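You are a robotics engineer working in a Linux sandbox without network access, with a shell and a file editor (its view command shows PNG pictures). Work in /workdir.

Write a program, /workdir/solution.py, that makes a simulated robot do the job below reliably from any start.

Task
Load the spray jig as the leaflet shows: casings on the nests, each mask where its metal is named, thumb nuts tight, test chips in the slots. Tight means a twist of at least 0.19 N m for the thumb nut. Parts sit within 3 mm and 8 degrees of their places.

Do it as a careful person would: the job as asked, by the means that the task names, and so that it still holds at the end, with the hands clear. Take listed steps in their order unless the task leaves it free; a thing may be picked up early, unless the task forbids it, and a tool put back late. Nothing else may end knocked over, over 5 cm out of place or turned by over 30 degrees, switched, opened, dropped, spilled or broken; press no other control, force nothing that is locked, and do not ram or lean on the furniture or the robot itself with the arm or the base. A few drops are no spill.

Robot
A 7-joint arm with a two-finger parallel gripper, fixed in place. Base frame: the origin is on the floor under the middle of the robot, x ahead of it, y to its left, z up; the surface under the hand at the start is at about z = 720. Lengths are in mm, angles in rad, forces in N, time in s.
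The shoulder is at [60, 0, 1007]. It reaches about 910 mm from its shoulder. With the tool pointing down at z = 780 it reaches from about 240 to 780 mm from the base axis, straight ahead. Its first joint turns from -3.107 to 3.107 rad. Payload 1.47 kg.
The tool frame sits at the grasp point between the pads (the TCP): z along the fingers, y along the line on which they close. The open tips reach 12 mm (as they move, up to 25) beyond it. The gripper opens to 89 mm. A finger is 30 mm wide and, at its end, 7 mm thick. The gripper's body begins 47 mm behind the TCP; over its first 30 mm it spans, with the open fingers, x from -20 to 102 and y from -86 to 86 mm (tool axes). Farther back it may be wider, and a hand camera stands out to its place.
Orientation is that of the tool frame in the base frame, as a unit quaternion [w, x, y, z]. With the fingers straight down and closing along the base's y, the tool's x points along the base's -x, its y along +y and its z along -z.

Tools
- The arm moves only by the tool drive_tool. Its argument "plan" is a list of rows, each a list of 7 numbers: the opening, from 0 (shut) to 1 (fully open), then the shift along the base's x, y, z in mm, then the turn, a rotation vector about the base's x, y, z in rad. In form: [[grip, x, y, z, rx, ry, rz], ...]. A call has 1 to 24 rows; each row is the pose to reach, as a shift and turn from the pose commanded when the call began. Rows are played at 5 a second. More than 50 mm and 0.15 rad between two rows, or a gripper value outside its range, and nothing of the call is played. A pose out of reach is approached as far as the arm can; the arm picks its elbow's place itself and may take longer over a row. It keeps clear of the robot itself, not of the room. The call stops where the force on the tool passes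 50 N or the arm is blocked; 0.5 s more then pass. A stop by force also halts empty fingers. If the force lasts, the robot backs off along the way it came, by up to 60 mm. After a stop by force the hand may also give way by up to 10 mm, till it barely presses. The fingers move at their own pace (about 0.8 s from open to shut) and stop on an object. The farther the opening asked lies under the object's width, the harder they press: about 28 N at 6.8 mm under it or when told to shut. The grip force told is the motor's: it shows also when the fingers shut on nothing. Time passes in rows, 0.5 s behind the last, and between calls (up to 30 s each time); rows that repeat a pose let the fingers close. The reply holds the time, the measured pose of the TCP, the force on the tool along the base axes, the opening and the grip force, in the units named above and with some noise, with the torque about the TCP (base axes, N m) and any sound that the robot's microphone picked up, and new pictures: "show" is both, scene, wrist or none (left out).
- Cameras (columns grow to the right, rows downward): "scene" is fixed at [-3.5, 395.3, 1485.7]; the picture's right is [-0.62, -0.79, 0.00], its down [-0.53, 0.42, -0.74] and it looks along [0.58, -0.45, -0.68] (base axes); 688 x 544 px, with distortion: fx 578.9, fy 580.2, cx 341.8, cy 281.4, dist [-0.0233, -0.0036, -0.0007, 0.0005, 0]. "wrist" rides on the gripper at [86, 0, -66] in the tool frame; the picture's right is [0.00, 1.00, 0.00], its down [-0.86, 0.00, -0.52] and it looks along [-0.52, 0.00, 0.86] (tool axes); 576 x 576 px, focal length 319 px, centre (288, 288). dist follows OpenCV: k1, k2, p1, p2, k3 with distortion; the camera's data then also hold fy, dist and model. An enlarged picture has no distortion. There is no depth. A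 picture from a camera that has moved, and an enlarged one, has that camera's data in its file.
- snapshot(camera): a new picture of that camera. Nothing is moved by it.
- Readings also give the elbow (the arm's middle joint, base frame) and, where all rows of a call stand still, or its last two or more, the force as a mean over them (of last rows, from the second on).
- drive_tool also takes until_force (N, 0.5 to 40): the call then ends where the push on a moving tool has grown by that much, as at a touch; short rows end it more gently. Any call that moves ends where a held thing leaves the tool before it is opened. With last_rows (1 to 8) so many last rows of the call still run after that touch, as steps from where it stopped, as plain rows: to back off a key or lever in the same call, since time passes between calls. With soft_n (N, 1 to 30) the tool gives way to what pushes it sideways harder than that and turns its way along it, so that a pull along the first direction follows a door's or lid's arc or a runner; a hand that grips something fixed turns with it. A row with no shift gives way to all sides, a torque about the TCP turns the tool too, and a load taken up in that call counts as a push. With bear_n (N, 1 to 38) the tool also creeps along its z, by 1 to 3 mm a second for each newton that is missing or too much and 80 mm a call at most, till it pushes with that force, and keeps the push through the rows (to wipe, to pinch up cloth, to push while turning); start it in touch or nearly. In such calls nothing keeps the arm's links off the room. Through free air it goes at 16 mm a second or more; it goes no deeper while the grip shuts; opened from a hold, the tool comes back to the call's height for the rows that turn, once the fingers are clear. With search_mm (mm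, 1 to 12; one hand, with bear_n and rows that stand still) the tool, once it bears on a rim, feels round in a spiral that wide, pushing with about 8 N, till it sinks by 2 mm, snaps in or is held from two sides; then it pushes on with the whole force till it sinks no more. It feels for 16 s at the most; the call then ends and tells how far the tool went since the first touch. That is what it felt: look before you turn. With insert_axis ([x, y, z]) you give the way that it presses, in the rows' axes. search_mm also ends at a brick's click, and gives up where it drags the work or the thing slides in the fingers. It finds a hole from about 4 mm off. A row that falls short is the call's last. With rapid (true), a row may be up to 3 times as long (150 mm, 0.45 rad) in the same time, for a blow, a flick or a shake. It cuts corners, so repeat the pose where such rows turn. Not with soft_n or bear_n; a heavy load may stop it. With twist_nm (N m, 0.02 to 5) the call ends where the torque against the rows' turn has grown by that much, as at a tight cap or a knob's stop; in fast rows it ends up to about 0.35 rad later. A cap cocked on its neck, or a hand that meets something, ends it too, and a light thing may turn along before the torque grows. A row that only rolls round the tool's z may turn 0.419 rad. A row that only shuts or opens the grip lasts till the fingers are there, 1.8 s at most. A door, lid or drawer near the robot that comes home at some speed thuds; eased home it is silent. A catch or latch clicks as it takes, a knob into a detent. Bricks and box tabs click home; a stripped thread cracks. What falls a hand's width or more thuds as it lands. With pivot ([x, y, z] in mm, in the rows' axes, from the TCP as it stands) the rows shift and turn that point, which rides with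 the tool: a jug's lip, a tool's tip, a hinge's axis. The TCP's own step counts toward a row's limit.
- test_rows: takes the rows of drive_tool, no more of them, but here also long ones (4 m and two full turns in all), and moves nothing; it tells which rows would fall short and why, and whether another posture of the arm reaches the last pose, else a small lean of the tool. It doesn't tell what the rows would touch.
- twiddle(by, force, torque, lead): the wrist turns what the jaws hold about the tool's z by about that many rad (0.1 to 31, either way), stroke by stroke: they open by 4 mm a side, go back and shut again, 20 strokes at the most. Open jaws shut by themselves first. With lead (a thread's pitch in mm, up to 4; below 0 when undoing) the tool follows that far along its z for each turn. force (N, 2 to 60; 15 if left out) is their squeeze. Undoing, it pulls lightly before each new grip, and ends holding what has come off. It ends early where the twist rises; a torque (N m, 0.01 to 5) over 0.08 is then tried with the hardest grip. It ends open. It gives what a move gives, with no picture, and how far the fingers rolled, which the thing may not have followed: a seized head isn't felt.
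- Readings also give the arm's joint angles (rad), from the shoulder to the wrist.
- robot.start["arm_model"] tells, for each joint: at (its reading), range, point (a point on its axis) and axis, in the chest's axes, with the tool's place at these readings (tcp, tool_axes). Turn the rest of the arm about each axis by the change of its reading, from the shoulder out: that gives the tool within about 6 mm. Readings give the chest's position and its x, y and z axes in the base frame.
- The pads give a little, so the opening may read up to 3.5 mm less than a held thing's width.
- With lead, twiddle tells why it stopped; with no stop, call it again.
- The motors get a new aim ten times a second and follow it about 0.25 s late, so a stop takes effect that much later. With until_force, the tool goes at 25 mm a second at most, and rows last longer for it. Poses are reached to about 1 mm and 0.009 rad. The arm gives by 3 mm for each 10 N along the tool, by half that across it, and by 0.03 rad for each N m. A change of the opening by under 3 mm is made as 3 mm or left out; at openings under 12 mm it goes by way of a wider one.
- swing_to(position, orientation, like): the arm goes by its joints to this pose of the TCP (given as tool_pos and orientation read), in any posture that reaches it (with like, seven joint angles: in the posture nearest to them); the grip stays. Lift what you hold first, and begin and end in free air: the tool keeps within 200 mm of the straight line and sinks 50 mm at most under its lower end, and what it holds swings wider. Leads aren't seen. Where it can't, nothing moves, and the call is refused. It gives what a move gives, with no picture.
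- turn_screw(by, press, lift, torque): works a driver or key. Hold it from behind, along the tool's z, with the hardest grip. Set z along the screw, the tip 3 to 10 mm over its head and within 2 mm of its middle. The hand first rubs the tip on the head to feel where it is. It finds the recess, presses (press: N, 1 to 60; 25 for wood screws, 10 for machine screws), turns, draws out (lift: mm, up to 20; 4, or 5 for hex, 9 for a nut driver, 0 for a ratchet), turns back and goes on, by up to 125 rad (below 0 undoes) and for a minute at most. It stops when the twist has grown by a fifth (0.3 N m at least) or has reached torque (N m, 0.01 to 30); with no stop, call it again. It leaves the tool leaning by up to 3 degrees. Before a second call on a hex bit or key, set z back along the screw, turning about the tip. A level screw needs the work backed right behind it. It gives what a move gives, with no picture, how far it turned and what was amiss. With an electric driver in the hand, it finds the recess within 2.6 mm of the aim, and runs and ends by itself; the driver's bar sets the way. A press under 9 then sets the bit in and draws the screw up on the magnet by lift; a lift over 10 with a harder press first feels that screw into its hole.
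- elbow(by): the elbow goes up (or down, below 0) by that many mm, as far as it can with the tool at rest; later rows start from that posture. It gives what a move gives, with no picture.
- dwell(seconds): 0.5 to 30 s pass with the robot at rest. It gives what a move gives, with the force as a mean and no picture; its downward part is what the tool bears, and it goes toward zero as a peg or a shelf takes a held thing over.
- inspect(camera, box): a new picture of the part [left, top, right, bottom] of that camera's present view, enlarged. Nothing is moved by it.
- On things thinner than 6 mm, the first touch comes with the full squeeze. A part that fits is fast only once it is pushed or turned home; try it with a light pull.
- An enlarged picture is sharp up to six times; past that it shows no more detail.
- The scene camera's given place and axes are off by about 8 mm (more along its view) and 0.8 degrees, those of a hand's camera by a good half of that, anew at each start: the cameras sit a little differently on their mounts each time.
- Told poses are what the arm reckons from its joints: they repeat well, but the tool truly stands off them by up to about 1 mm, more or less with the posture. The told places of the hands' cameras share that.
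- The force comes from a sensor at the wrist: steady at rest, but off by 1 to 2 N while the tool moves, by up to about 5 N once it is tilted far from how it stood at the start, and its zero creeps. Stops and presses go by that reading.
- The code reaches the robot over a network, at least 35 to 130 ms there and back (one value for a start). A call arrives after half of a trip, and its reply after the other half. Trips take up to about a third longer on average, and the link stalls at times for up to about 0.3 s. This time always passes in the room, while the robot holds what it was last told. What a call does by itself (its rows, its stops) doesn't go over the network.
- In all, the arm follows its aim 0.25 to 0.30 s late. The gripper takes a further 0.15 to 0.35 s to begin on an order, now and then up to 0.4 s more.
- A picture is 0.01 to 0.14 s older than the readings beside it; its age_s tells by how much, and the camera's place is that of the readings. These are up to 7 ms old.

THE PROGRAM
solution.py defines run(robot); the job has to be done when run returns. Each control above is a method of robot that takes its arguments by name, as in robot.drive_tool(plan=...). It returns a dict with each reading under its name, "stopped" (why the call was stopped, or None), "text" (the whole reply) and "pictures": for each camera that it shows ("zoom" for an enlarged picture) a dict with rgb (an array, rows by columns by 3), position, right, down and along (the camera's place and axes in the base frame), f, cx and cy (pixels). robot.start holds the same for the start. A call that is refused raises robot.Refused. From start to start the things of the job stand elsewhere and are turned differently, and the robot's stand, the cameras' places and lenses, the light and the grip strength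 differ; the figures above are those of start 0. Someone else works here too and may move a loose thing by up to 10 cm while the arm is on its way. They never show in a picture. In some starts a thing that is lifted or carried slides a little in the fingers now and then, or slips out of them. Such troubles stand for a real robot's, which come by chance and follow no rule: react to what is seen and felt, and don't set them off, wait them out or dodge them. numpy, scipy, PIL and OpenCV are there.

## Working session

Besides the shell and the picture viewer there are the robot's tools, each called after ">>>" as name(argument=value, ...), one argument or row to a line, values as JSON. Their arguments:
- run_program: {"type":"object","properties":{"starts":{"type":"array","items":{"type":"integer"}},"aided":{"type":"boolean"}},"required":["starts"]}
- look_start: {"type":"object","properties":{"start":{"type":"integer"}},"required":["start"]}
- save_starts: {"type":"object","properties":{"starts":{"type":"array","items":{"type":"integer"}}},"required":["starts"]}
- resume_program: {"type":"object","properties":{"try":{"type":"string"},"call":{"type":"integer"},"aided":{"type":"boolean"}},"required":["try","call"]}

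Start 0 reads:
clock: 0.0
tool_pos: [271.5, -268.3, 1054.1]
orientation: [0.0, 0.0, 1.0, -0.001]
contact_force: [0.0, 0.0, 0.0]
ft_torque: [0.0, 0.0, 0.0]
opening: 88.9
gripper_force: 0.1
joint angles: [-0.812, -0.471, -0.073, 2.238, -0.035, 1.374, 2.272]
elbow: [-1.8, 59.9, 1292.0]
chest position: [-0.2, 0.0, 1007.1]
chest axes: [[1.0, 0.0, 0.0], [0.0, 1.0, 0.0], [0.0, 0.0, 1.0]]
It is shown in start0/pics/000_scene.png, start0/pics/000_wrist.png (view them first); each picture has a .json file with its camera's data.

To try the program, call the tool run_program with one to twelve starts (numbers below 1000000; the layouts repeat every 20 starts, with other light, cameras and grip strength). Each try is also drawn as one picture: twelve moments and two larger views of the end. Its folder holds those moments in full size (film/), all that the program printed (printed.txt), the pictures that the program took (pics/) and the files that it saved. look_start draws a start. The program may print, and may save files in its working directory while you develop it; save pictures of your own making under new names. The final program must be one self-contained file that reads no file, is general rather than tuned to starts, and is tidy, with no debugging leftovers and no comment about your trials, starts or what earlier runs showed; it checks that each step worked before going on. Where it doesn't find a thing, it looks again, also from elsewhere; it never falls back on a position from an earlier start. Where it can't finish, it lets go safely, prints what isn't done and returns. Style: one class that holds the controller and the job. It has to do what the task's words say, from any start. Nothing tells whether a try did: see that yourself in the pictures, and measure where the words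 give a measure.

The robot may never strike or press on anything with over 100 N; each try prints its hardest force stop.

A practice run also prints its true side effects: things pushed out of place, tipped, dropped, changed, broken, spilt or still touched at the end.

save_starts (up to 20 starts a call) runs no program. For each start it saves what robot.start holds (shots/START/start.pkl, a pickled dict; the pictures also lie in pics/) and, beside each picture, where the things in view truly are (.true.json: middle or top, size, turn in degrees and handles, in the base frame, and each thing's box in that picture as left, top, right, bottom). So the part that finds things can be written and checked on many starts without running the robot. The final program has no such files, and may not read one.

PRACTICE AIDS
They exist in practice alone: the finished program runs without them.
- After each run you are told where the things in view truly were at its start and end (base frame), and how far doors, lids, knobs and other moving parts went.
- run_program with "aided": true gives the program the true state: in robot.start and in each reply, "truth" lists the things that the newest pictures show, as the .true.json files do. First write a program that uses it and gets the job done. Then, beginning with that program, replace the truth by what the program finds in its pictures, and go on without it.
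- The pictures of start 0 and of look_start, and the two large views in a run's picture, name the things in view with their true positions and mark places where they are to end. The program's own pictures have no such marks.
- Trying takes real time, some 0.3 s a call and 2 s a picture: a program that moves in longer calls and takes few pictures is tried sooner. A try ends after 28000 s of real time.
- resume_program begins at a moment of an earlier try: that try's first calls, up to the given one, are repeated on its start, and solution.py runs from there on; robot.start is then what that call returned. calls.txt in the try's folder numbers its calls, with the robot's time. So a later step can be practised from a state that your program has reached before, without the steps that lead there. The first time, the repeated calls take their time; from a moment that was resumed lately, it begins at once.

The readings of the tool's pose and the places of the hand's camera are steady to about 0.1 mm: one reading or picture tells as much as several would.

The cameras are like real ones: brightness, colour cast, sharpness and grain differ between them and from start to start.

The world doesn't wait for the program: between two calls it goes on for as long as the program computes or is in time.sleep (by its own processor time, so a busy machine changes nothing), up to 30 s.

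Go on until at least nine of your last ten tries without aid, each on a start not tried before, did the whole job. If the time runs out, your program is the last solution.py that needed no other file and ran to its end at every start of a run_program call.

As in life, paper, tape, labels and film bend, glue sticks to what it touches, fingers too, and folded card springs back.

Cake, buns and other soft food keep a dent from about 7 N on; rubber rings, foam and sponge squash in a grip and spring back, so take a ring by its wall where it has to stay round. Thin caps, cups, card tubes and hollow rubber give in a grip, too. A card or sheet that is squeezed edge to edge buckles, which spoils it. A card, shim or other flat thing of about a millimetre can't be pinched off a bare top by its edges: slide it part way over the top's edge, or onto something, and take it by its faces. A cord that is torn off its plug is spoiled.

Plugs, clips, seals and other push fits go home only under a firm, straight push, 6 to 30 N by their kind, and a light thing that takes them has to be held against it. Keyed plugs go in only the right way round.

```bash
cd /workdir; ls -laR . | head -50; cat start0/pics/*.json; nproc; free -g; python3 -c "import cv2, scipy, numpy; print(cv2.__version__, scipy.__version__, numpy.__version__)"
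```

```text
.:
total 16
drwxr-xr-x  4 agent agent 4096 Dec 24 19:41 .
drwxr-xr-x 22 root  root  4096 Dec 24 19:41 ..
drwxr-xr-x  2 agent agent 4096 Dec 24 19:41 pics
drwxr-xr-x  3 agent agent 4096 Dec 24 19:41 start0

./pics:
total 8
drwxr-xr-x 2 agent agent 4096 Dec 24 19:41 .
drwxr-xr-x 4 agent agent 4096 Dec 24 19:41 ..

./start0:
total 12
drwxr-xr-x 3 agent agent 4096 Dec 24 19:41 .
drwxr-xr-x 4 agent agent 4096 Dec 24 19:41 ..
drwxr-xr-x 2 agent agent 4096 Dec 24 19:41 pics

./start0/pics:
total 880
drwxr-xr-x 2 agent agent   4096 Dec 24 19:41 .
drwxr-xr-x 3 agent agent   4096 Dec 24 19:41 ..
-rw-r--r-- 1 agent agent    276 Jan  1  1970 000_scene.json
-rw-r--r-- 1 agent agent 507036 Jan  1  1970 000_scene.png
-rw-r--r-- 1 agent agent    195 Jan  1  1970 000_wrist.json
-rw-r--r-- 1 agent agent 372808 Jan  1  1970 000_wrist.png
{"position": [-3.5, 395.3, 1485.7], "right": [-0.6156, -0.7881, 0.0], "down": [-0.5332, 0.4165, -0.7364], "along": [0.5803, -0.4533, -0.6766], "f": 578.9, "cx": 341.8, "cy": 281.4, "fy": 580.2, "dist": [-0.0233, -0.0036, -0.0007, 0.0005, 0], "model": "radial", "age_s": 0.036}{"position": [185.2, -269.1, 1121.1], "right": [0.0005, 1.0, -0.0021], "down": [0.8563, 0.0007, 0.5164], "along": [0.5164, -0.0022, -0.8563], "f": 318.7, "cx": 288.0, "cy": 288.0, "age_s": 0.037}2
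               total        used        free      shared  buff/cache   available
Mem:               3           0           3           0           0           3
Swap:              0           0           0
4.12.0 1.16.1 2.3.5
```

View /workdir/start0/pics/000_scene.png

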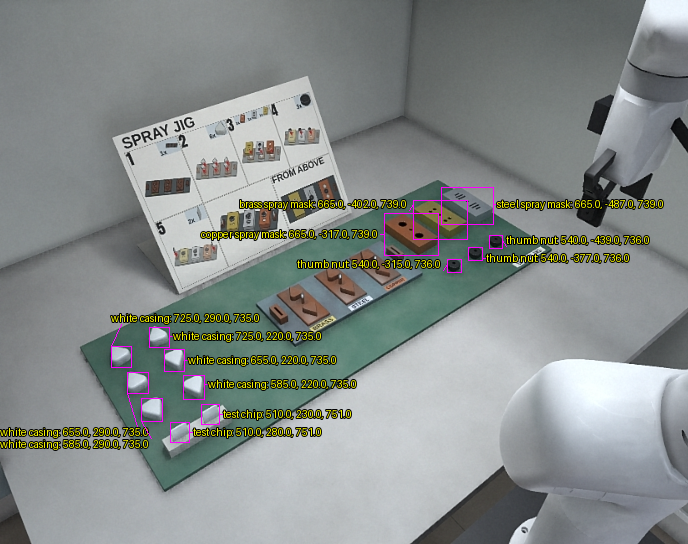

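View /workdir/start0/pics/000_wrist.png

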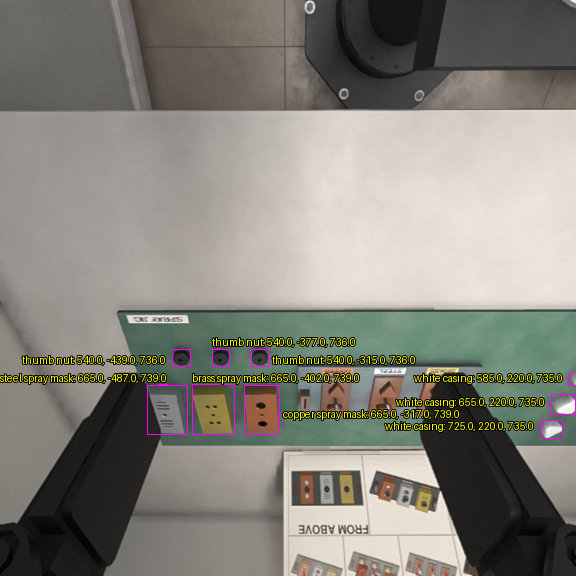

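>>> save_starts(
  starts=[0,1,2,3,4,5,6,7,8,9,10,11,12,13,14,15,16,17,18,19],
)

```text
shots/0: start.pkl, pics/000_scene.true.json, pics/000_wrist.true.json
shots/1: start.pkl, pics/000_scene.true.json, pics/000_wrist.true.json
shots/2: start.pkl, pics/000_scene.true.json, pics/000_wrist.true.json
shots/3: start.pkl, pics/000_scene.true.json, pics/000_wrist.true.json
shots/4: start.pkl, pics/000_scene.true.json, pics/000_wrist.true.json
shots/5: start.pkl, pics/000_scene.true.json, pics/000_wrist.true.json
shots/6: start.pkl, pics/000_scene.true.json, pics/000_wrist.true.json
shots/7: start.pkl, pics/000_scene.true.json, pics/000_wrist.true.json
shots/8: start.pkl, pics/000_scene.true.json, pics/000_wrist.true.json
shots/9: start.pkl, pics/000_scene.true.json, pics/000_wrist.true.json
shots/10: start.pkl, pics/000_scene.true.json, pics/000_wrist.true.json
shots/11: start.pkl, pics/000_scene.true.json, pics/000_wrist.true.json
shots/12: start.pkl, pics/000_scene.true.json, pics/000_wrist.true.json
shots/13: start.pkl, pics/000_scene.true.json, pics/000_wrist.true.json
shots/14: start.pkl, pics/000_scene.true.json, pics/000_wrist.true.json
shots/15: start.pkl, pics/000_scene.true.json, pics/000_wrist.true.json
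shots/16: start.pkl, pics/000_scene.true.json, pics/000_wrist.true.json
shots/17: start.pkl, pics/000_scene.true.json, pics/000_wrist.true.json
shots/18: start.pkl, pics/000_scene.true.json, pics/000_wrist.true.json
shots/19: start.pkl, pics/000_scene.true.json, pics/000_wrist.true.json
```

```bash
cd /workdir; ls -R shots | head -30; cat shots/0/pics/*scene.true.json; python3 -c "
import pickle
d=pickle.load(open('shots/0/start.pkl','rb'))
for k,v in d.items():
    if k=='pictures':
        for c,p in v.items(): print(c,{a:(b if a!='rgb' else b.shape) for a,b in p.items()})
    else: print(k,v)
"
```

```text
shots:
0
1
10
11
12
13
14
15
16
17
18
19
2
3
4
5
6
7
8
9

shots/0:
pics
start.pkl

shots/0/pics:
000_scene.json
000_scene.png
000_scene.true.json
{"time_s": 0.0, "things": [{"name": "white casing", "centre": [725.0, 290.0, 735.0], "size": [32.0, 35.0, 15.0], "yaw": -82.0, "tilt": 0, "foot_top_z": [728.0, 743.0], "box": [111, 346, 131, 367]}, {"name": "white casing", "centre": [725.0, 220.0, 735.0], "size": [32.0, 35.0, 15.0], "yaw": -100.0, "tilt": 0, "foot_top_z": [728.0, 743.0], "box": [149, 327, 169, 347]}, {"name": "white casing", "centre": [655.0, 290.0, 735.0], "size": [32.0, 35.0, 15.0], "yaw": -87.0, "tilt": 0, "foot_top_z": [728.0, 743.0], "box": [127, 372, 148, 393]}, {"name": "white casing", "centre": [655.0, 220.0, 735.0], "size": [32.0, 35.0, 15.0], "yaw": 82.0, "tilt": 0, "foot_top_z": [728.0, 743.0], "box": [164, 349, 184, 371]}, {"name": "white casing", "centre": [585.0, 290.0, 735.0], "size": [32.0, 35.0, 15.0], "yaw": 95.0, "tilt": 0, "foot_top_z": [728.0, 743.0], "box": [141, 398, 162, 421]}, {"name": "white casing", "centre": [585.0, 220.0, 735.0], "size": [32.0, 35.0, 15.0], "yaw": 86.0, "tilt": 0, "foot_top_z": [728.0, 743.0], "box": [183, 375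, 204, 399]}, {"name": "brass spray mask", "centre": [665.0, -402.0, 739.0], "size": [54.0, 104.0, 22.0], "yaw": -88.0, "tilt": 0, "foot_top_z": [728.0, 750.0], "box": [413, 200, 467, 239]}, {"name": "steel spray mask", "centre": [665.0, -487.0, 739.0], "size": [54.0, 104.0, 22.0], "yaw": -92.0, "tilt": 0, "foot_top_z": [728.0, 750.0], "box": [441, 187, 493, 224]}, {"name": "copper spray mask", "centre": [665.0, -317.0, 739.0], "size": [54.0, 104.0, 22.0], "yaw": -89.0, "tilt": 0, "foot_top_z": [728.0, 750.0], "box": [384, 213, 438, 255]}, {"name": "test chip", "centre": [510.0, 280.0, 751.0], "size": [24.0, 3.0, 40.0], "yaw": -90.0, "tilt": 0, "foot_top_z": [731.0, 771.0], "box": [170, 422, 189, 442]}, {"name": "test chip", "centre": [510.0, 230.0, 751.0], "size": [24.0, 3.0, 40.0], "yaw": -90.0, "tilt": 0, "foot_top_z": [731.0, 771.0], "box": [201, 404, 219, 424]}, {"name": "thumb nut", "centre": [540.0, -315.0, 736.0], "size": [26.0, 26.0, 16.0], "yaw": -90.0, "tilt": 0, "foot_top_z": [728.0, 744.0], "box": [447, 259, 461, 272]}, {"name": "thumb nut", "centre": [540.0, -377.0, 736.0], "size": [26.0, 26.0, 16.0], "yaw": -90.0, "tilt": 0, "foot_top_z": [728.0, 744.0], "box": [468, 247, 482, 260]}, {"name": "thumb nut", "centre": [540.0, -439.0, 736.0], "size": [26.0, 26.0, 16.0], "yaw": -90.0, "tilt": 0, "foot_top_z": [728.0, 744.0], "box": [489, 235, 502, 248]}]}stopped None
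text clock: 0.0
tool_pos: [271.5, -268.3, 1054.1]
orientation: [0.0, 0.0, 1.0, -0.001]
contact_force: [0.0, 0.0, 0.0]
ft_torque: [0.0, 0.0, 0.0]
opening: 88.9
gripper_force: 0.1
joint angles: [-0.812, -0.471, -0.073, 2.238, -0.035, 1.374, 2.272]
elbow: [-1.8, 59.9, 1292.0]
chest position: [-0.2, 0.0, 1007.1]
chest axes: [[1.0, 0.0, 0.0], [0.0, 1.0, 0.0], [0.0, 0.0, 1.0]]
clock 0.0
tool_pos [271.5, -268.3, 1054.1]
orientation [0.0, 0.0, 1.0, -0.001]
contact_force [0.0, 0.0, 0.0]
ft_torque [0.0, 0.0, 0.0]
opening 88.9
gripper_force 0.1
joint angles [-0.812, -0.471, -0.073, 2.238, -0.035, 1.374, 2.272]
elbow [-1.8, 59.9, 1292.0]
chest position [-0.2, 0.0, 1007.1]
chest axes [[1.0, 0.0, 0.0], [0.0, 1.0, 0.0], [0.0, 0.0, 1.0]]
scene {'position': array([  -3.5,  395.3, 1485.7]), 'right': array([-0.6156, -0.7881,  0.    ]), 'down': array([-0.5332,  0.4165, -0.7364]), 'along': array([ 0.5803, -0.4533, -0.6766]), 'f': 578.9, 'cx': 341.8, 'cy': 281.4, 'fy': 580.2, 'dist': array([-0.0233, -0.0036, -0.0007,  0.0005,  0.    ]), 'model': 'radial', 'age_s': 0.036, 'rgb': (544, 688, 3)}
wrist {'position': array([ 185.2, -269.1, 1121.1]), 'right': array([ 5.0e-04,  1.0e+00, -2.1e-03]), 'down': array([8.563e-01, 7.000e-04, 5.164e-01]), 'along': array([ 0.5164, -0.0022, -0.8563]), 'f': 318.7, 'cx': 288.0, 'cy': 288.0, 'age_s': 0.037, 'rgb': (576, 576, 3)}
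arm_model {'at': [-0.81123, -0.47037, -0.07313, 2.23734, -0.03403, 1.3727, 2.27242], 'range': [[-3.05433, 3.05433], [-2.02458, 2.05949], [-3.05433, 3.05433], [-0.05236, 3.15905], [-3.05433, 3.05433], [-1.65806, 3.10669], [-3.05433, 3.05433]], 'point': [[60.0, 0.0, 0.0], [60.0, 0.0, 0.0], [-31.5, 96.3, 261.2], [-2.1, 59.8, 284.9], [222.3, -210.1, 293.8], [222.3, -210.1, 293.8], [271.4, -268.3, 196.9]], 'axis': [[0.0, 0.0, 1.0], [0.7251, 0.6887, 0.0], [-0.3121, 0.3286, 0.8914], [0.768, 0.6396, 0.0331], [0.6325, -0.7494, -0.1958], [0.7641, 0.6451, -0.0003], [0.0004, -0.0009, -1.0]], 'slides': [False, False, False, False, False, False, False], 'tcp': [271.5, -268.4, 47.1], 'tool_axes': [[-1.0, 0.0005, -0.0004], [0.0005, 1.0, -0.0009], [0.0004, -0.0009, -1.0]]}
```

```bash
cd /workdir; mkdir -p work; python3 -c "
import pickle, json, numpy as np, cv2
ims=[]
for s in range(20):
    d=pickle.load(open(f'shots/{s}/start.pkl','rb'))
    t=json.load(open(f'shots/{s}/pics/000_scene.true.json'))
    print(s,d['tool_pos'],d['orientation'],d['chest position'],d['pictures']['scene']['position'],d['pictures']['scene']['f'],d['pictures']['wrist']['f'])
    for th in t['things']: print('    ',th['name'],th['centre'],th['size'],th['yaw'])
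    ims.append(d['pictures']['scene']['rgb'])
for k in range(0,20,4):
    m=np.vstack([np.hstack(ims[k:k+2]),np.hstack(ims[k+2:k+4])])
    cv2.imwrite(f'work/m{k//4}.png',m[:,:,::-1])
" > work/all.txt; head -90 work/all.txt; grep -v '^ ' work/all.txt
```

```text
0 [271.5, -268.3, 1054.1] [0.0, 0.0, 1.0, -0.001] [-0.2, 0.0, 1007.1] [  -3.5  395.3 1485.7] 578.9 318.7
     white casing [725.0, 290.0, 735.0] [32.0, 35.0, 15.0] -82.0
     white casing [725.0, 220.0, 735.0] [32.0, 35.0, 15.0] -100.0
     white casing [655.0, 290.0, 735.0] [32.0, 35.0, 15.0] -87.0
     white casing [655.0, 220.0, 735.0] [32.0, 35.0, 15.0] 82.0
     white casing [585.0, 290.0, 735.0] [32.0, 35.0, 15.0] 95.0
     white casing [585.0, 220.0, 735.0] [32.0, 35.0, 15.0] 86.0
     brass spray mask [665.0, -402.0, 739.0] [54.0, 104.0, 22.0] -88.0
     steel spray mask [665.0, -487.0, 739.0] [54.0, 104.0, 22.0] -92.0
     copper spray mask [665.0, -317.0, 739.0] [54.0, 104.0, 22.0] -89.0
     test chip [510.0, 280.0, 751.0] [24.0, 3.0, 40.0] -90.0
     test chip [510.0, 230.0, 751.0] [24.0, 3.0, 40.0] -90.0
     thumb nut [540.0, -315.0, 736.0] [26.0, 26.0, 16.0] -90.0
     thumb nut [540.0, -377.0, 736.0] [26.0, 26.0, 16.0] -90.0
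     thumb nut [540.0, -439.0, 736.0] [26.0, 26.0, 16.0] -90.0
1 [431.0, -169.3, 1010.8] [0.0, 0.0, 1.0, 0.0] [0.2, 0.0, 1006.9] [  -8.8  604.1 1815.3] 725.0 318.7
     white casing [725.0, 290.0, 735.0] [32.0, 35.0, 15.0] -82.0
     white casing [725.0, 220.0, 735.0] [32.0, 35.0, 15.0] -100.0
     white casing [655.0, 290.0, 735.0] [32.0, 35.0, 15.0] -87.0
     white casing [655.0, 220.0, 735.0] [32.0, 35.0, 15.0] 82.0
     white casing [585.0, 290.0, 735.0] [32.0, 35.0, 15.0] 95.0
     white casing [585.0, 220.0, 735.0] [32.0, 35.0, 15.0] 86.0
     brass spray mask [665.0, -402.0, 739.0] [54.0, 104.0, 22.0] -88.0
     steel spray mask [665.0, -487.0, 739.0] [54.0, 104.0, 22.0] -92.0
     copper spray mask [665.0, -317.0, 739.0] [54.0, 104.0, 22.0] -89.0
     test chip [510.0, 280.0, 751.0] [24.0, 3.0, 40.0] -90.0
     test chip [510.0, 230.0, 751.0] [24.0, 3.0, 40.0] -90.0
     thumb nut [540.0, -315.0, 736.0] [26.0, 26.0, 16.0] -90.0
     thumb nut [540.0, -377.0, 736.0] [26.0, 26.0, 16.0] -90.0
     thumb nut [540.0, -439.0, 736.0] [26.0, 26.0, 16.0] -90.0
     spray jig [625.0, -105.0, 747.0] [300.0, 126.0, 39.0] -90.0
     spray jig board [625.0, -95.0, 733.0] [860.0, 330.0, 26.0] -90.0
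2 [436.1, -296.5, 1069.9] [-0.001, -0.001, 1.0, 0.0] [-0.0, 0.1, 1006.8] [ 163.2  606.8 1888.1] 725.0 318.7
     white casing [725.0, 290.0, 735.0] [32.0, 35.0, 15.0] -82.0
     white casing [725.0, 220.0, 735.0] [32.0, 35.0, 15.0] -100.0
     white casing [655.0, 290.0, 735.0] [32.0, 35.0, 15.0] -87.0
     white casing [655.0, 220.0, 735.0] [32.0, 35.0, 15.0] 82.0
     white casing [585.0, 290.0, 735.0] [32.0, 35.0, 15.0] 95.0
     white casing [585.0, 220.0, 735.0] [32.0, 35.0, 15.0] 86.0
     brass spray mask [665.0, -402.0, 739.0] [54.0, 104.0, 22.0] -88.0
     steel spray mask [665.0, -487.0, 739.0] [54.0, 104.0, 22.0] -92.0
     copper spray mask [665.0, -317.0, 739.0] [54.0, 104.0, 22.0] -89.0
     test chip [510.0, 280.0, 751.0] [24.0, 3.0, 40.0] -90.0
     test chip [510.0, 230.0, 751.0] [24.0, 3.0, 40.0] -90.0
     thumb nut [540.0, -315.0, 736.0] [26.0, 26.0, 16.0] -90.0
     thumb nut [540.0, -377.0, 736.0] [26.0, 26.0, 16.0] -90.0
     thumb nut [540.0, -439.0, 736.0] [26.0, 26.0, 16.0] -90.0
     spray jig [625.0, -105.0, 747.0] [300.0, 126.0, 39.0] -90.0
     spray jig board [625.0, -95.0, 733.0] [860.0, 330.0, 26.0] -90.0
3 [460.1, 53.2, 1063.1] [0.0, 0.001, 1.0, -0.001] [0.0, 0.0, 1007.0] [  73.4  569.7 1888.8] 725.0 318.7
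     white casing [725.0, 290.0, 735.0] [32.0, 35.0, 15.0] -82.0
     white casing [725.0, 220.0, 735.0] [32.0, 35.0, 15.0] -100.0
     white casing [655.0, 290.0, 735.0] [32.0, 35.0, 15.0] -87.0
     white casing [655.0, 220.0, 735.0] [32.0, 35.0, 15.0] 82.0
     white casing [585.0, 290.0, 735.0] [32.0, 35.0, 15.0] 95.0
     white casing [585.0, 220.0, 735.0] [32.0, 35.0, 15.0] 86.0
     brass spray mask [665.0, -402.0, 739.0] [54.0, 104.0, 22.0] -88.0
     copper spray mask [665.0, -317.0, 739.0] [54.0, 104.0, 22.0] -89.0
     test chip [510.0, 280.0, 751.0] [24.0, 3.0, 40.0] -90.0
     test chip [510.0, 230.0, 751.0] [24.0, 3.0, 40.0] -90.0
     thumb nut [540.0, -315.0, 736.0] [26.0, 26.0, 16.0] -90.0
     thumb nut [540.0, -377.0, 736.0] [26.0, 26.0, 16.0] -90.0
     thumb nut [540.0, -439.0, 736.0] [26.0, 26.0, 16.0] -90.0
     spray jig [625.0, -105.0, 747.0] [300.0, 126.0, 39.0] -90.0
     spray jig board [625.0, -95.0, 733.0] [860.0, 330.0, 26.0] -90.0
4 [454.8, -86.3, 1020.6] [-0.001, 0.0, 1.0, 0.0] [0.0, 0.1, 1007.0] [ 317.3  553.  1529.6] 563.1 318.7
     white casing [725.0, 290.0, 735.0] [32.0, 35.0, 15.0] -82.0
     white casing [725.0, 220.0, 735.0] [32.0, 35.0, 15.0] -100.0
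     white casing [655.0, 290.0, 735.0] [32.0, 35.0, 15.0] -87.0
     white casing [655.0, 220.0, 735.0] [32.0, 35.0, 15.0] 82.0
     white casing [585.0, 290.0, 735.0] [32.0, 35.0, 15.0] 95.0
     white casing [585.0, 220.0, 735.0] [32.0, 35.0, 15.0] 86.0
     brass spray mask [665.0, -402.0, 739.0] [54.0, 104.0, 22.0] -88.0
     steel spray mask [665.0, -487.0, 739.0] [54.0, 104.0, 22.0] -92.0
     copper spray mask [665.0, -317.0, 739.0] [54.0, 104.0, 22.0] -89.0
     test chip [510.0, 280.0, 751.0] [24.0, 3.0, 40.0] -90.0
     test chip [510.0, 230.0, 751.0] [24.0, 3.0, 40.0] -90.0
     thumb nut [540.0, -315.0, 736.0] [26.0, 26.0, 16.0] -90.0
     thumb nut [540.0, -377.0, 736.0] [26.0, 26.0, 16.0] -90.0
     thumb nut [540.0, -439.0, 736.0] [26.0, 26.0, 16.0] -90.0
     spray jig [625.0, -105.0, 747.0] [300.0, 126.0, 39.0] -90.0
     spray jig board [625.0, -95.0, 733.0] [860.0, 330.0, 26.0] -90.0
5 [499.0, -190.0, 989.3] [0.0, 0.0, 1.0, 0.0] [-0.1, -0.0, 1007.1] [ 164.8  490.3 1507.9] 577.0 318.7
     white casing [725.0, 290.0, 735.0] [32.0, 35.0, 15.0] -82.0
     white casing [725.0, 220.0, 735.0] [32.0, 35.0, 15.0] -100.0
     white casing [655.0, 290.0, 735.0] [32.0, 35.0, 15.0] -87.0
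     white casing [655.0, 220.0, 735.0] [32.0, 35.0, 15.0] 82.0
     white casing [585.0, 290.0, 735.0] [32.0, 35.0, 15.0] 95.0
     white casing [585.0, 220.0, 735.0] [32.0, 35.0, 15.0] 86.0
     brass spray mask [665.0, -402.0, 739.0] [54.0, 104.0, 22.0] -88.0
0 [271.5, -268.3, 1054.1] [0.0, 0.0, 1.0, -0.001] [-0.2, 0.0, 1007.1] [  -3.5  395.3 1485.7] 578.9 318.7
1 [431.0, -169.3, 1010.8] [0.0, 0.0, 1.0, 0.0] [0.2, 0.0, 1006.9] [  -8.8  604.1 1815.3] 725.0 318.7
2 [436.1, -296.5, 1069.9] [-0.001, -0.001, 1.0, 0.0] [-0.0, 0.1, 1006.8] [ 163.2  606.8 1888.1] 725.0 318.7
3 [460.1, 53.2, 1063.1] [0.0, 0.001, 1.0, -0.001] [0.0, 0.0, 1007.0] [  73.4  569.7 1888.8] 725.0 318.7
4 [454.8, -86.3, 1020.6] [-0.001, 0.0, 1.0, 0.0] [0.0, 0.1, 1007.0] [ 317.3  553.  1529.6] 563.1 318.7
5 [499.0, -190.0, 989.3] [0.0, 0.0, 1.0, 0.0] [-0.1, -0.0, 1007.1] [ 164.8  490.3 1507.9] 577.0 318.7
6 [396.1, -252.2, 1057.9] [-0.001, 0.001, 1.0, 0.002] [0.1, 0.0, 1007.0] [ 153.   529.5 1439.4] 635.4 318.7
7 [361.6, 149.8, 993.0] [0.0, 0.0, 1.0, 0.001] [-0.1, -0.1, 1007.0] [ 356.6 -400.5 1752.3] 506.3 318.7
8 [462.2, -24.9, 975.9] [-0.001, -0.001, 1.0, 0.0] [-0.1, -0.0, 1007.1] [ 253.8  -56.5 1795.2] 649.0 318.7
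9 [424.0, 324.4, 1032.4] [0.0, -0.001, 1.0, 0.0] [-0.0, -0.0, 1007.0] [ 324.3 -122.5 1810.6] 555.6 318.7
10 [425.8, -196.5, 1072.9] [0.0, 0.002, 1.0, 0.001] [0.1, 0.1, 1006.9] [ 120.2  548.4 1422.5] 664.1 318.7
11 [445.9, 124.4, 979.7] [0.0, 0.0, 1.0, 0.0] [-0.1, -0.1, 1007.0] [  10.1  886.9 1524.8] 725.0 318.7
12 [406.9, 345.7, 1055.3] [-0.001, 0.001, 1.0, 0.0] [0.0, 0.1, 1007.0] [ 286.4  -83.8 1797.6] 570.6 318.7
13 [321.6, 274.3, 973.1] [0.0, 0.0, 1.0, 0.0] [-0.2, -0.1, 1006.8] [ 307.6  567.7 1503.5] 583.3 318.7
14 [442.1, 174.8, 976.2] [0.0, 0.0, 1.0, 0.0] [0.1, -0.1, 1007.0] [ 312.6 -393.3 1767. ] 555.6 318.7
15 [428.4, 181.8, 1072.0] [0.0, 0.001, 1.0, 0.0] [-0.1, 0.1, 1007.1] [  31.9 -566.3 1547.4] 682.0 318.7
16 [282.4, -289.1, 973.6] [0.0, -0.001, 1.0, -0.001] [0.0, -0.0, 1007.0] [  51.6  522.6 1401.7] 655.4 318.7
17 [443.7, -132.2, 989.8] [0.0, -0.001, 1.0, 0.0] [-0.0, -0.0, 1007.0] [ 271.1  -69.4 1793.4] 632.7 318.7
18 [406.8, -346.0, 1048.1] [0.001, 0.003, 1.0, 0.0] [0.1, 0.0, 1007.0] [ 162.1  512.4 1493.9] 572.6 318.7
19 [452.4, 97.2, 1018.4] [0.0, 0.001, 1.0, 0.0] [-0.0, 0.1, 1006.9] [ 111.5   46.1 2086.7] 725.0 318.7
```

View /workdir/work/m0.png

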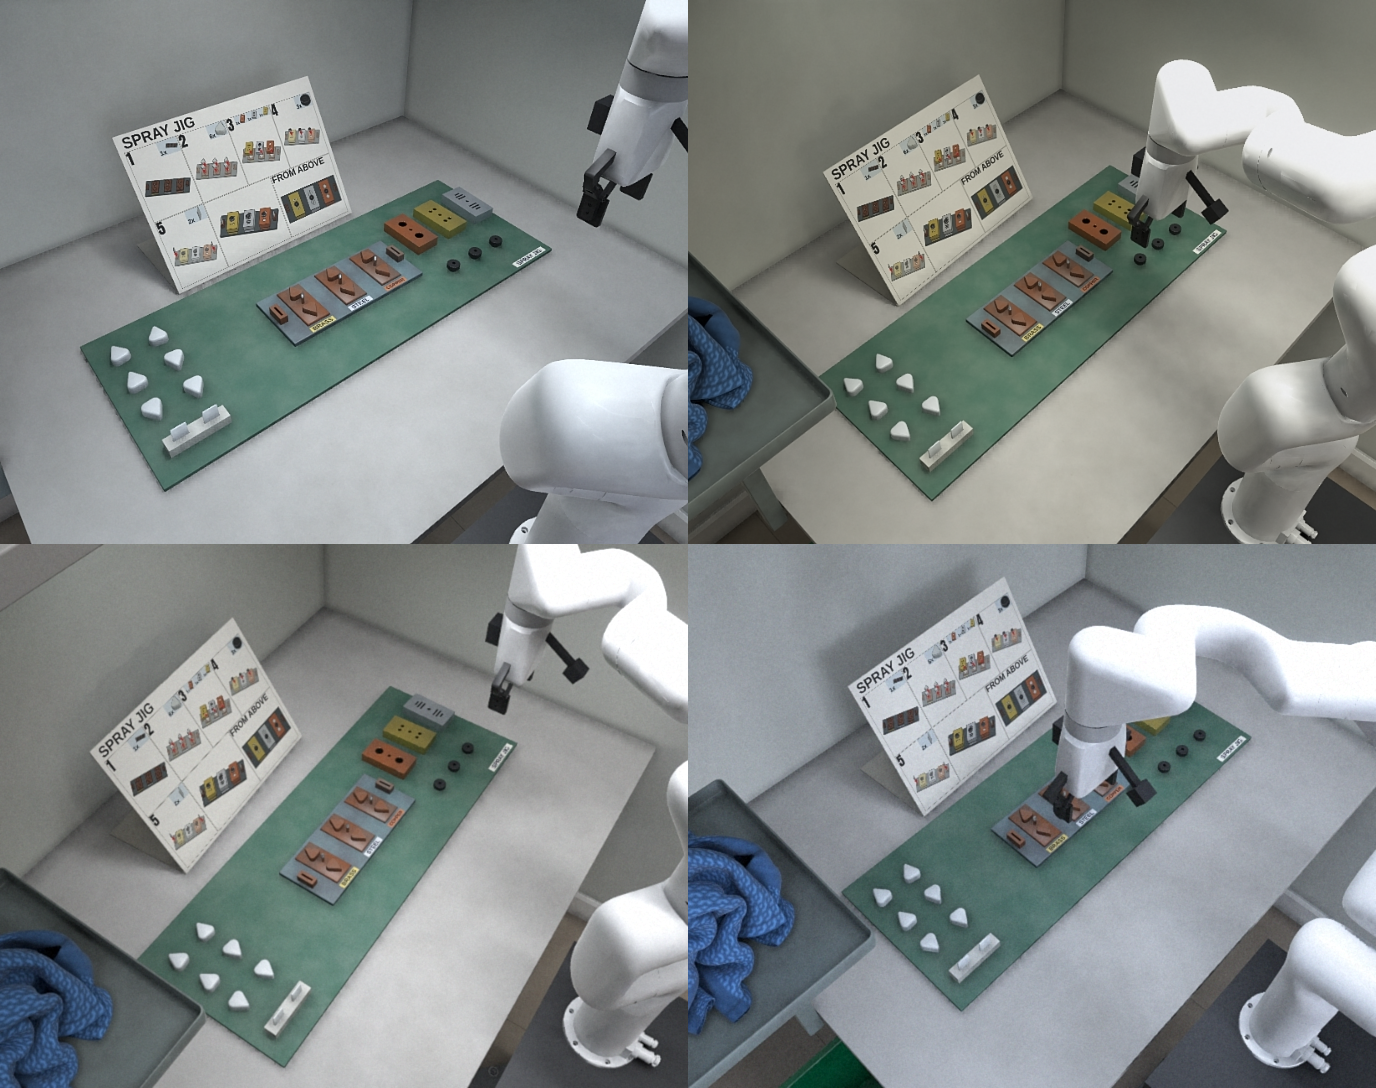

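```bash
cd /workdir; python3 -c "
import pickle, json, numpy as np, cv2
from collections import defaultdict
D=defaultdict(list)
for s in range(20):
    t=json.load(open(f'shots/{s}/pics/000_scene.true.json'))
    for th in t['things']: D[(th['name'],tuple(th['centre']),th['yaw'],tuple(th['size']))].append(s)
for k,v in sorted(D.items()): print(k,v)
"
```

```text
('brass spray mask', (665.0, -402.0, 739.0), -88.0, (54.0, 104.0, 22.0)) [0, 1, 2, 3, 4, 5, 6, 7, 8, 9, 10, 11, 12, 13, 14, 15, 16, 17, 18, 19]
('copper spray mask', (665.0, -317.0, 739.0), -89.0, (54.0, 104.0, 22.0)) [0, 1, 2, 3, 4, 5, 6, 7, 8, 9, 10, 11, 12, 13, 14, 15, 16, 17, 18, 19]
('spray jig', (625.0, -105.0, 747.0), -90.0, (300.0, 126.0, 39.0)) [1, 2, 3, 4, 5, 6, 7, 8, 10, 11, 14, 17, 19]
('spray jig board', (625.0, -95.0, 733.0), -90.0, (860.0, 330.0, 26.0)) [1, 2, 3, 4, 5, 6, 7, 8, 10, 11, 14, 17, 19]
('steel spray mask', (665.0, -487.0, 739.0), -92.0, (54.0, 104.0, 22.0)) [0, 1, 2, 4, 5, 6, 7, 8, 9, 10, 11, 12, 13, 14, 15, 16, 17, 18, 19]
('test chip', (510.0, 230.0, 751.0), -90.0, (24.0, 3.0, 40.0)) [0, 1, 2, 3, 4, 5, 6, 7, 8, 9, 10, 11, 12, 13, 14, 15, 16, 17, 18, 19]
('test chip', (510.0, 280.0, 751.0), -90.0, (24.0, 3.0, 40.0)) [0, 1, 2, 3, 4, 5, 6, 7, 8, 9, 10, 11, 12, 13, 14, 15, 16, 17, 18, 19]
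('thumb nut', (540.0, -439.0, 736.0), -90.0, (26.0, 26.0, 16.0)) [0, 1, 2, 3, 4, 5, 6, 7, 8, 9, 10, 11, 12, 13, 14, 15, 16, 17, 18, 19]
('thumb nut', (540.0, -377.0, 736.0), -90.0, (26.0, 26.0, 16.0)) [0, 1, 2, 3, 4, 5, 6, 7, 8, 9, 10, 11, 12, 13, 14, 15, 16, 17, 18, 19]
('thumb nut', (540.0, -315.0, 736.0), -90.0, (26.0, 26.0, 16.0)) [0, 1, 2, 3, 4, 5, 6, 7, 8, 9, 10, 11, 12, 13, 14, 15, 16, 17, 18, 19]
('white casing', (585.0, 220.0, 735.0), 86.0, (32.0, 35.0, 15.0)) [0, 1, 2, 3, 4, 5, 6, 7, 8, 9, 10, 11, 12, 13, 14, 15, 16, 17, 18, 19]
('white casing', (585.0, 290.0, 735.0), 95.0, (32.0, 35.0, 15.0)) [0, 1, 2, 3, 4, 5, 6, 7, 8, 9, 10, 11, 12, 13, 14, 15, 16, 17, 18, 19]
('white casing', (655.0, 220.0, 735.0), 82.0, (32.0, 35.0, 15.0)) [0, 1, 2, 3, 4, 5, 6, 7, 8, 9, 10, 11, 12, 13, 14, 15, 16, 17, 18, 19]
('white casing', (655.0, 290.0, 735.0), -87.0, (32.0, 35.0, 15.0)) [0, 1, 2, 3, 4, 5, 6, 7, 8, 9, 10, 11, 12, 13, 14, 15, 16, 17, 18, 19]
('white casing', (725.0, 220.0, 735.0), -100.0, (32.0, 35.0, 15.0)) [0, 1, 2, 3, 4, 5, 6, 7, 8, 9, 10, 11, 12, 13, 14, 15, 16, 17, 18, 19]
('white casing', (725.0, 290.0, 735.0), -82.0, (32.0, 35.0, 15.0)) [0, 1, 2, 3, 4, 5, 6, 7, 8, 9, 10, 11, 12, 13, 14, 15, 16, 17, 18, 19]
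```

View /workdir/work/m2.png

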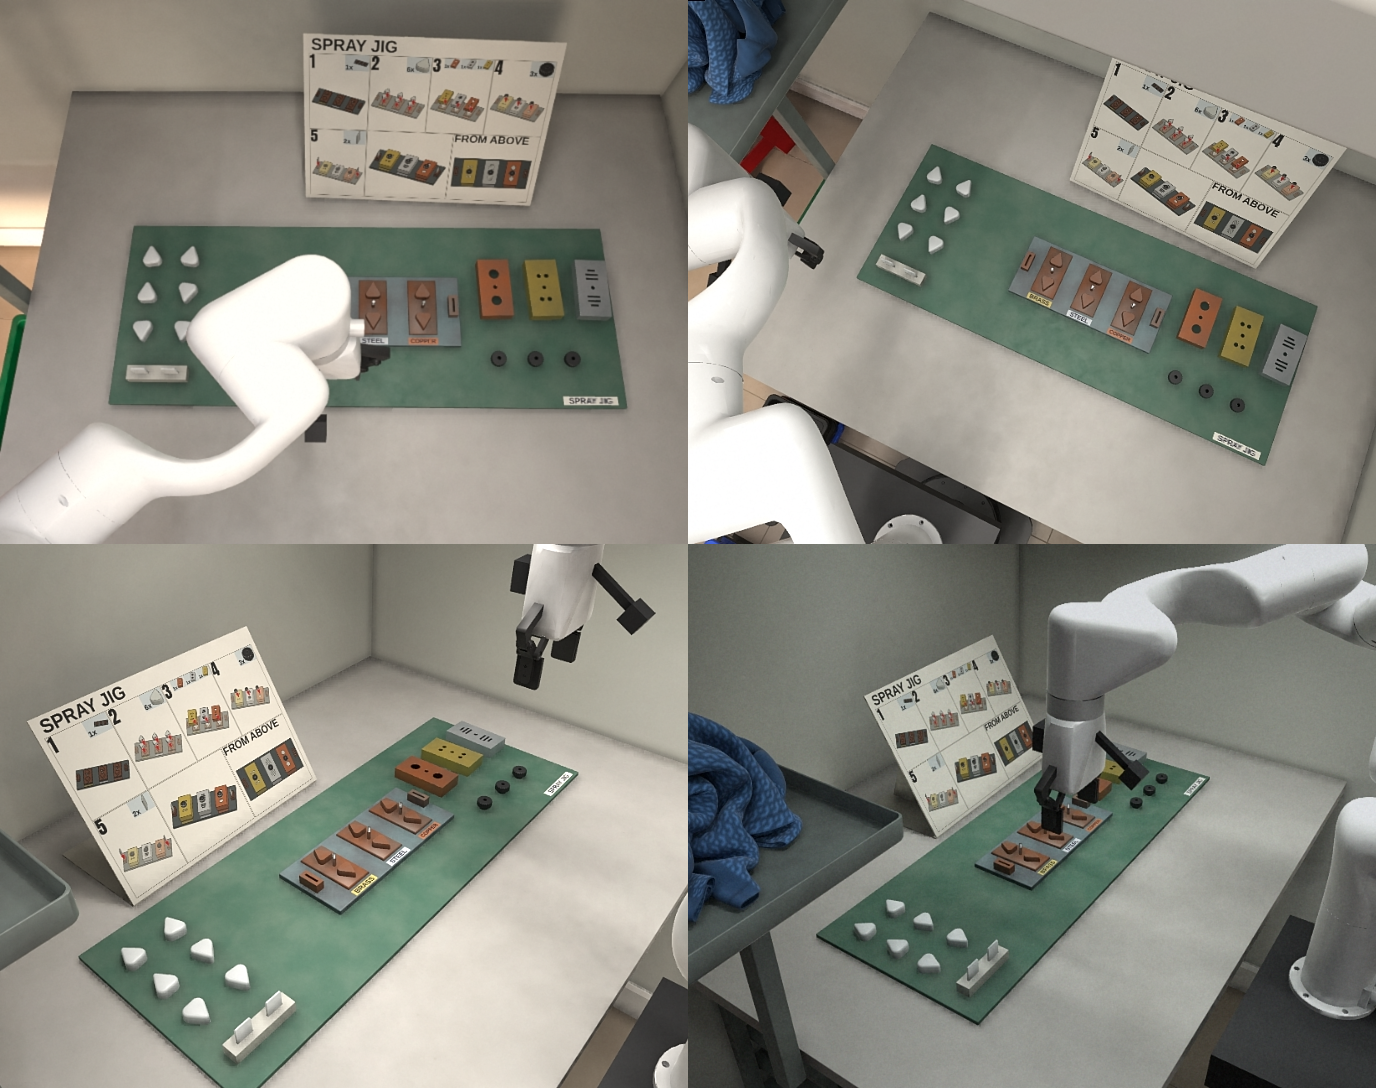

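```bash
cd /workdir; python3 -c "
import pickle, json, numpy as np, cv2
def proj(c,P):
    d=P-c['position']; z=d@c['along']; x=d@c['right']/z; y=d@c['down']/z
    if 'dist' in c:
        k1,k2,p1,p2,k3=c['dist']; r2=x*x+y*y; k=1+k1*r2+k2*r2**2+k3*r2**3
        x,y=x*k+2*p1*x*y+p2*(r2+2*x*x),y*k+p1*(r2+2*y*y)+2*p2*x*y
    return c['f']*x+c['cx'],c.get('fy',c['f'])*y+c['cy']
ims=[]
for s in range(20):
    d=pickle.load(open(f'shots/{s}/start.pkl','rb'))
    c=d['pictures']['scene']
    X,Y=np.meshgrid(np.arange(820,430,-2.5),np.arange(380,-560,-2.5),indexing='ij')
    u,v=proj(c,np.stack([X,Y,np.full_like(X,735)],-1))
    ims.append(cv2.remap(c['rgb'],u.astype('f4'),v.astype('f4'),cv2.INTER_LINEAR))
m=np.vstack([np.hstack(ims[k:k+4]) for k in range(0,20,4)])
cv2.imwrite('work/top.png',m[:,:,::-1])
"
```

```text
(no output)
```

View /workdir/work/top.png

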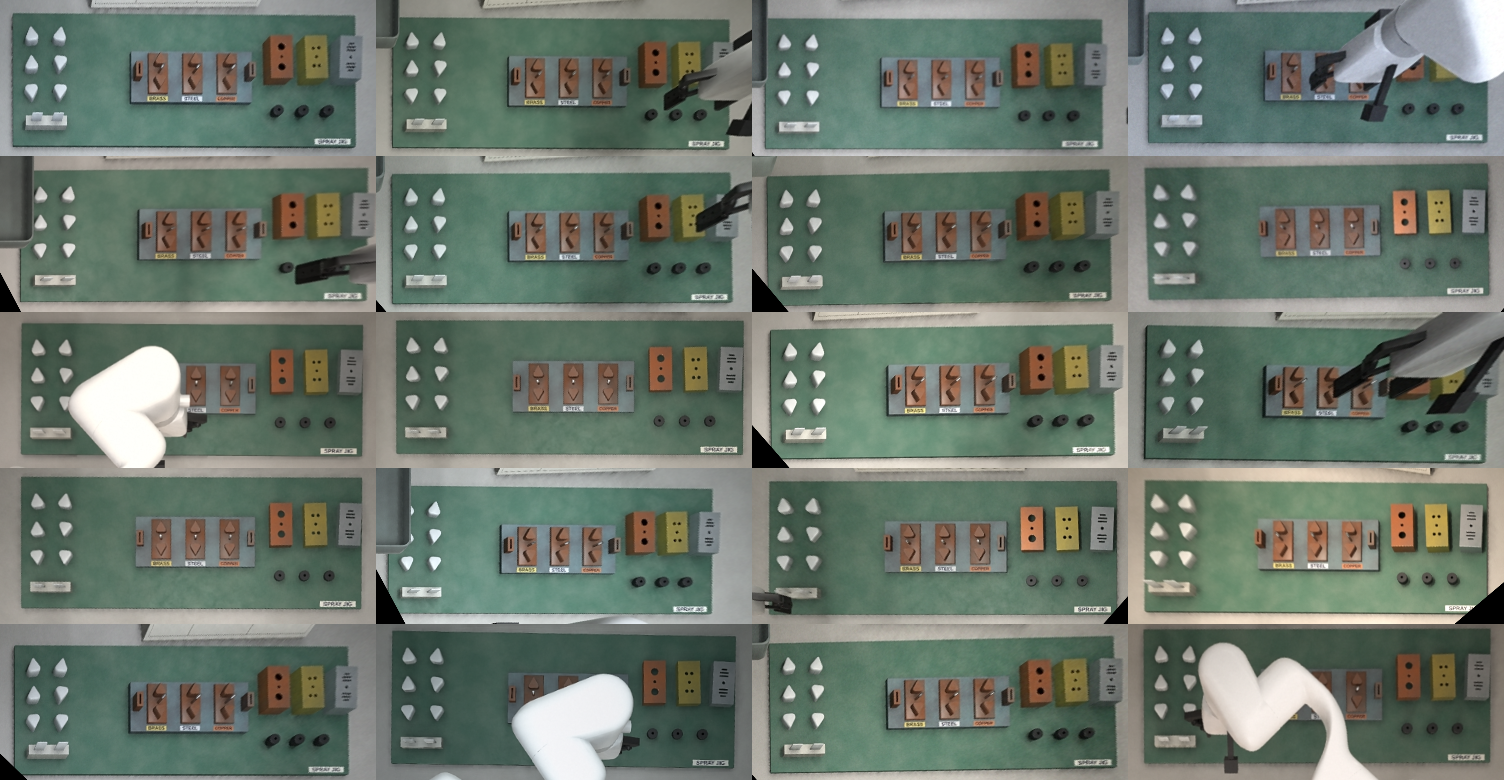

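```bash
cd /workdir; cat > work/base.py <<'EOF'
import numpy as np, cv2, pickle
from scipy.spatial.transform import Rotation as Rot
def down(yaw=0.0, pitch=0.0):
    return Rot.from_euler('z', yaw) * Rot.from_euler('y', pitch) * Rot.from_quat([0, 1, 0, 0])
class B:
    def __init__(s, robot):
        s.r = robot; s.last = robot.start; s.grip = 1.0; s.n = 0
    @property
    def p(s): return np.array(s.last['tool_pos'], float)
    @property
    def R(s):
        w, x, y, z = s.last['orientation']; return Rot.from_quat([x, y, z, w])
    def go(s, p=None, R=None, grip=None, step=45, hold=0, **kw):
        p = s.p if p is None else np.array(p, float); R = s.R if R is None else R
        if grip is not None: s.grip = grip
        for _ in range(5):
            d = p - s.p; rv = (R * s.R.inv()).as_rotvec()
            n = max(1, int(np.ceil(max(np.linalg.norm(d) / step, np.linalg.norm(rv) / 0.14))))
            m = min(n, 24 - hold)
            rows = [[s.grip, *(d * (i + 1) / n), *(rv * (i + 1) / n)] for i in range(m)]
            rows += [rows[-1]] * hold
            s.last = s.r.drive_tool(plan=[[float(v) for v in r] for r in rows], **kw)
            if m == n or s.last['stopped']: break
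        s.log('go', p)
        return s.last
    def log(s, tag, p=None):
        l = s.last
        print(tag, None if p is None else np.round(p, 1), '->', l['tool_pos'], l['orientation'], 'F', l['contact_force'], 'T', l['ft_torque'], 'op', l['opening'], l['gripper_force'], 'st', l['stopped'], 't', l['clock'], 'elb', l['elbow'])
    def keep(s, name, pic):
        pickle.dump(dict(pic, tool_pos=s.last['tool_pos'], orientation=s.last['orientation'], opening=s.last['opening']), open(name + '.pkl', 'wb'))
    def snap(s, name, cam='wrist'):
        r = s.r.snapshot(camera=cam); s.keep(name, r['pictures'][cam]); return r['pictures'][cam]
    def zoom(s, name, box, cam='wrist'):
        r = s.r.inspect(camera=cam, box=box); s.keep(name, r['pictures']['zoom']); return r['pictures']['zoom']
EOF
cat work/base.py > solution.py; cat >> solution.py <<'EOF'
def run(robot):
    b = B(robot)
    b.go([600, -105, 950], down(0, -0.5))
    print(b.last['text'])
    b.snap('leaf')
    b.zoom('leafz', [100, 100, 476, 476])
    b.go([620, -105, 900], down(0, 0))
    b.snap('jig0')
    b.go([625, -105, 830], down(0, 0))
    b.snap('jig1')
    b.zoom('jig1z', [188, 188, 388, 388])
    b.go([680, -105, 830], down(0, 0.5))
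    b.snap('jig2')
    b.zoom('jig2z', [168, 168, 408, 408])
    b.go([625, -105, 880], down(0, 0))
    b.go([640, 220, 830], down(0, 0))
    b.snap('cas')
    b.zoom('casz', [188, 188, 388, 388])
    b.go([510, 255, 830], down(0, 0))
    b.snap('chip')
    b.zoom('chipz', [168, 188, 408, 428])
    b.go([560, 0, 880], down(0, 0))
    b.go([600, -380, 850], down(0, 0))
    b.snap('mask')
    b.go([540, -377, 800], down(0, 0))
    b.snap('nut')
    b.zoom('nutz', [218, 218, 358, 358])
    b.go([540, -377, 900], down(0, 0))
    b.snap('sc', 'scene')
EOF
```

```text
(no output)
```

>>> run_program(
  starts=[0],
)

```text
start 0: the program ran to its end; ended at 21 s after 26 calls; force stops 0; side effects: none; picture: runs/002_start0/film.png
truly, at the start (base frame, mm): white casing middle [725.0, 290.0, 735.0], turned -82.0 degrees; white casing middle [725.0, 220.0, 735.0], turned -100.0 degrees; white casing middle [655.0, 290.0, 735.0], turned -87.0 degrees; white casing middle [655.0, 220.0, 735.0], turned 82.0 degrees; white casing middle [585.0, 290.0, 735.0], turned 95.0 degrees; white casing middle [585.0, 220.0, 735.0], turned 86.0 degrees; brass spray mask middle [665.0, -402.0, 739.0], turned -88.0 degrees; steel spray mask middle [665.0, -487.0, 739.0], turned -92.0 degrees; copper spray mask middle [665.0, -317.0, 739.0], turned -89.0 degrees; test chip middle [510.0, 280.0, 751.0], turned -90.0 degrees; test chip middle [510.0, 230.0, 751.0], turned -90.0 degrees; thumb nut middle [540.0, -315.0, 736.0], turned -90.0 degrees; thumb nut middle [540.0, -377.0, 736.0], turned -90.0 degrees; thumb nut middle [540.0, -439.0, 736.0], turned -90.0 degrees
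truly, at the end (base frame, mm): white casing middle [725.0, 290.0, 735.0], turned -82.0 degrees; white casing middle [725.0, 220.0, 735.0], turned -100.0 degrees; white casing middle [655.0, 290.0, 735.0], turned -87.0 degrees; white casing middle [655.0, 220.0, 735.0], turned 82.0 degrees; white casing middle [585.0, 290.0, 735.0], turned 95.0 degrees; white casing middle [585.0, 220.0, 735.0], turned 86.0 degrees; brass spray mask middle [665.0, -402.0, 739.0], turned -88.0 degrees; steel spray mask middle [665.0, -487.0, 739.0], turned -92.0 degrees; copper spray mask middle [665.0, -317.0, 739.0], turned -89.0 degrees; test chip middle [510.0, 280.0, 751.0], turned -90.0 degrees; test chip middle [510.0, 230.0, 751.0], turned -90.0 degrees; thumb nut middle [540.0, -315.0, 736.0], turned -90.0 degrees; thumb nut middle [487.0, -422.0, 736.0], turned -94.0 degrees; thumb nut middle [540.0, -439.0, 736.0], turned -90.0 degrees; spray jig middle [625.0, -105.0, 747.0], turned -90.0 degrees; spray jig board middle [625.0, -95.0, 733.0], turned -90.0 degrees
go [ 600. -105.  950.] -> [599.6, -105.2, 949.7] [0.247, 0.002, 0.969, 0.002] F [-0.4, 0.6, -0.5] T [-0.09, -0.08, -0.04] op 88.9 0.0 st None t 2.4 elb [117.1, -14.0, 1298.9]
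clock: 2.4
tool_pos: [599.6, -105.2, 949.7]
orientation: [0.247, 0.002, 0.969, 0.002]
contact_force: [-0.4, 0.6, -0.5]
ft_torque: [-0.09, -0.08, -0.04]
opening: 88.9
gripper_force: 0.0
joint angles: [-0.515, 0.021, 0.312, 2.264, 0.253, 0.379, 2.73]
elbow: [117.1, -14.0, 1298.9]
joints allow a turn about the tool's z of: [0.349, -5.76]
chest position: [-0.2, 0.0, 1007.1]
chest axes: [[1.0, 0.0, 0.0], [0.0, 1.0, 0.0], [0.0, 0.0, 1.0]]
go [ 620. -105.  900.] -> [620.7, -104.8, 900.6] [0.002, -0.002, 1.0, -0.002] F [0.1, 0.5, 0.3] T [-0.05, -0.01, -0.01] op 88.9 0.0 st None t 3.9 elb [214.1, -51.0, 1256.8]
go [ 625. -105.  830.] -> [624.3, -105.1, 829.7] [-0.002, -0.003, 1.0, 0.002] F [-0.2, 0.0, -0.2] T [0.01, -0.03, 0.0] op 88.9 0.1 st None t 5.1 elb [240.1, -58.1, 1236.9]
go [ 680. -105.  830.] -> [669.5, -105.2, 830.3] [-0.196, 0.003, 0.981, -0.001] F [0.2, -0.9, 1.1] T [0.11, -0.04, -0.06] op 88.9 0.0 st None t 6.8 elb [347.9, -46.8, 1068.1]
go [ 625. -105.  880.] -> [624.4, -104.3, 879.5] [-0.001, -0.001, 1.0, 0.0] F [0.1, 0.0, 0.1] T [0.01, 0.01, 0.0] op 88.9 0.0 st None t 8.3 elb [226.0, -39.8, 1251.0]
go [640. 220. 830.] -> [640.1, 220.3, 829.8] [-0.002, -0.003, 1.0, 0.0] F [0.0, 0.3, -0.3] T [-0.02, 0.0, 0.01] op 88.9 0.0 st None t 10.7 elb [224.0, 196.9, 1158.0]
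go [510. 255. 830.] -> [511.0, 253.5, 830.2] [0.003, 0.004, 1.0, 0.001] F [0.1, 0.1, 0.0] T [-0.01, 0.01, 0.0] op 88.9 0.1 st None t 12.8 elb [103.9, 226.9, 1194.0]
go [560.   0. 880.] -> [559.5, 1.4, 880.3] [-0.003, 0.001, 1.0, -0.001] F [0.0, -0.1, 0.1] T [0.01, 0.0, 0.0] op 88.9 0.1 st None t 15.5 elb [181.0, 162.9, 1225.1]
go [ 600. -380.  850.] -> [599.7, -379.3, 849.3] [0.0, -0.002, 1.0, 0.002] F [0.4, 0.5, 0.3] T [-0.06, 0.03, 0.0] op 88.9 0.0 st None t 17.9 elb [324.1, -58.1, 1132.0]
go [ 540. -377.  800.] -> [540.0, -378.2, 800.6] [0.0, -0.001, 1.0, -0.003] F [0.0, -0.1, 0.1] T [0.01, -0.01, 0.0] op 88.9 0.1 st None t 19.8 elb [321.9, -27.1, 1145.0]
go [ 540. -377.  900.] -> [538.6, -378.3, 899.3] [0.001, 0.0, 1.0, 0.002] F [-0.6, -0.4, -0.3] T [0.05, -0.06, 0.0] op 88.9 0.1 st None t 21.1 elb [300.1, -28.0, 1180.9]
```

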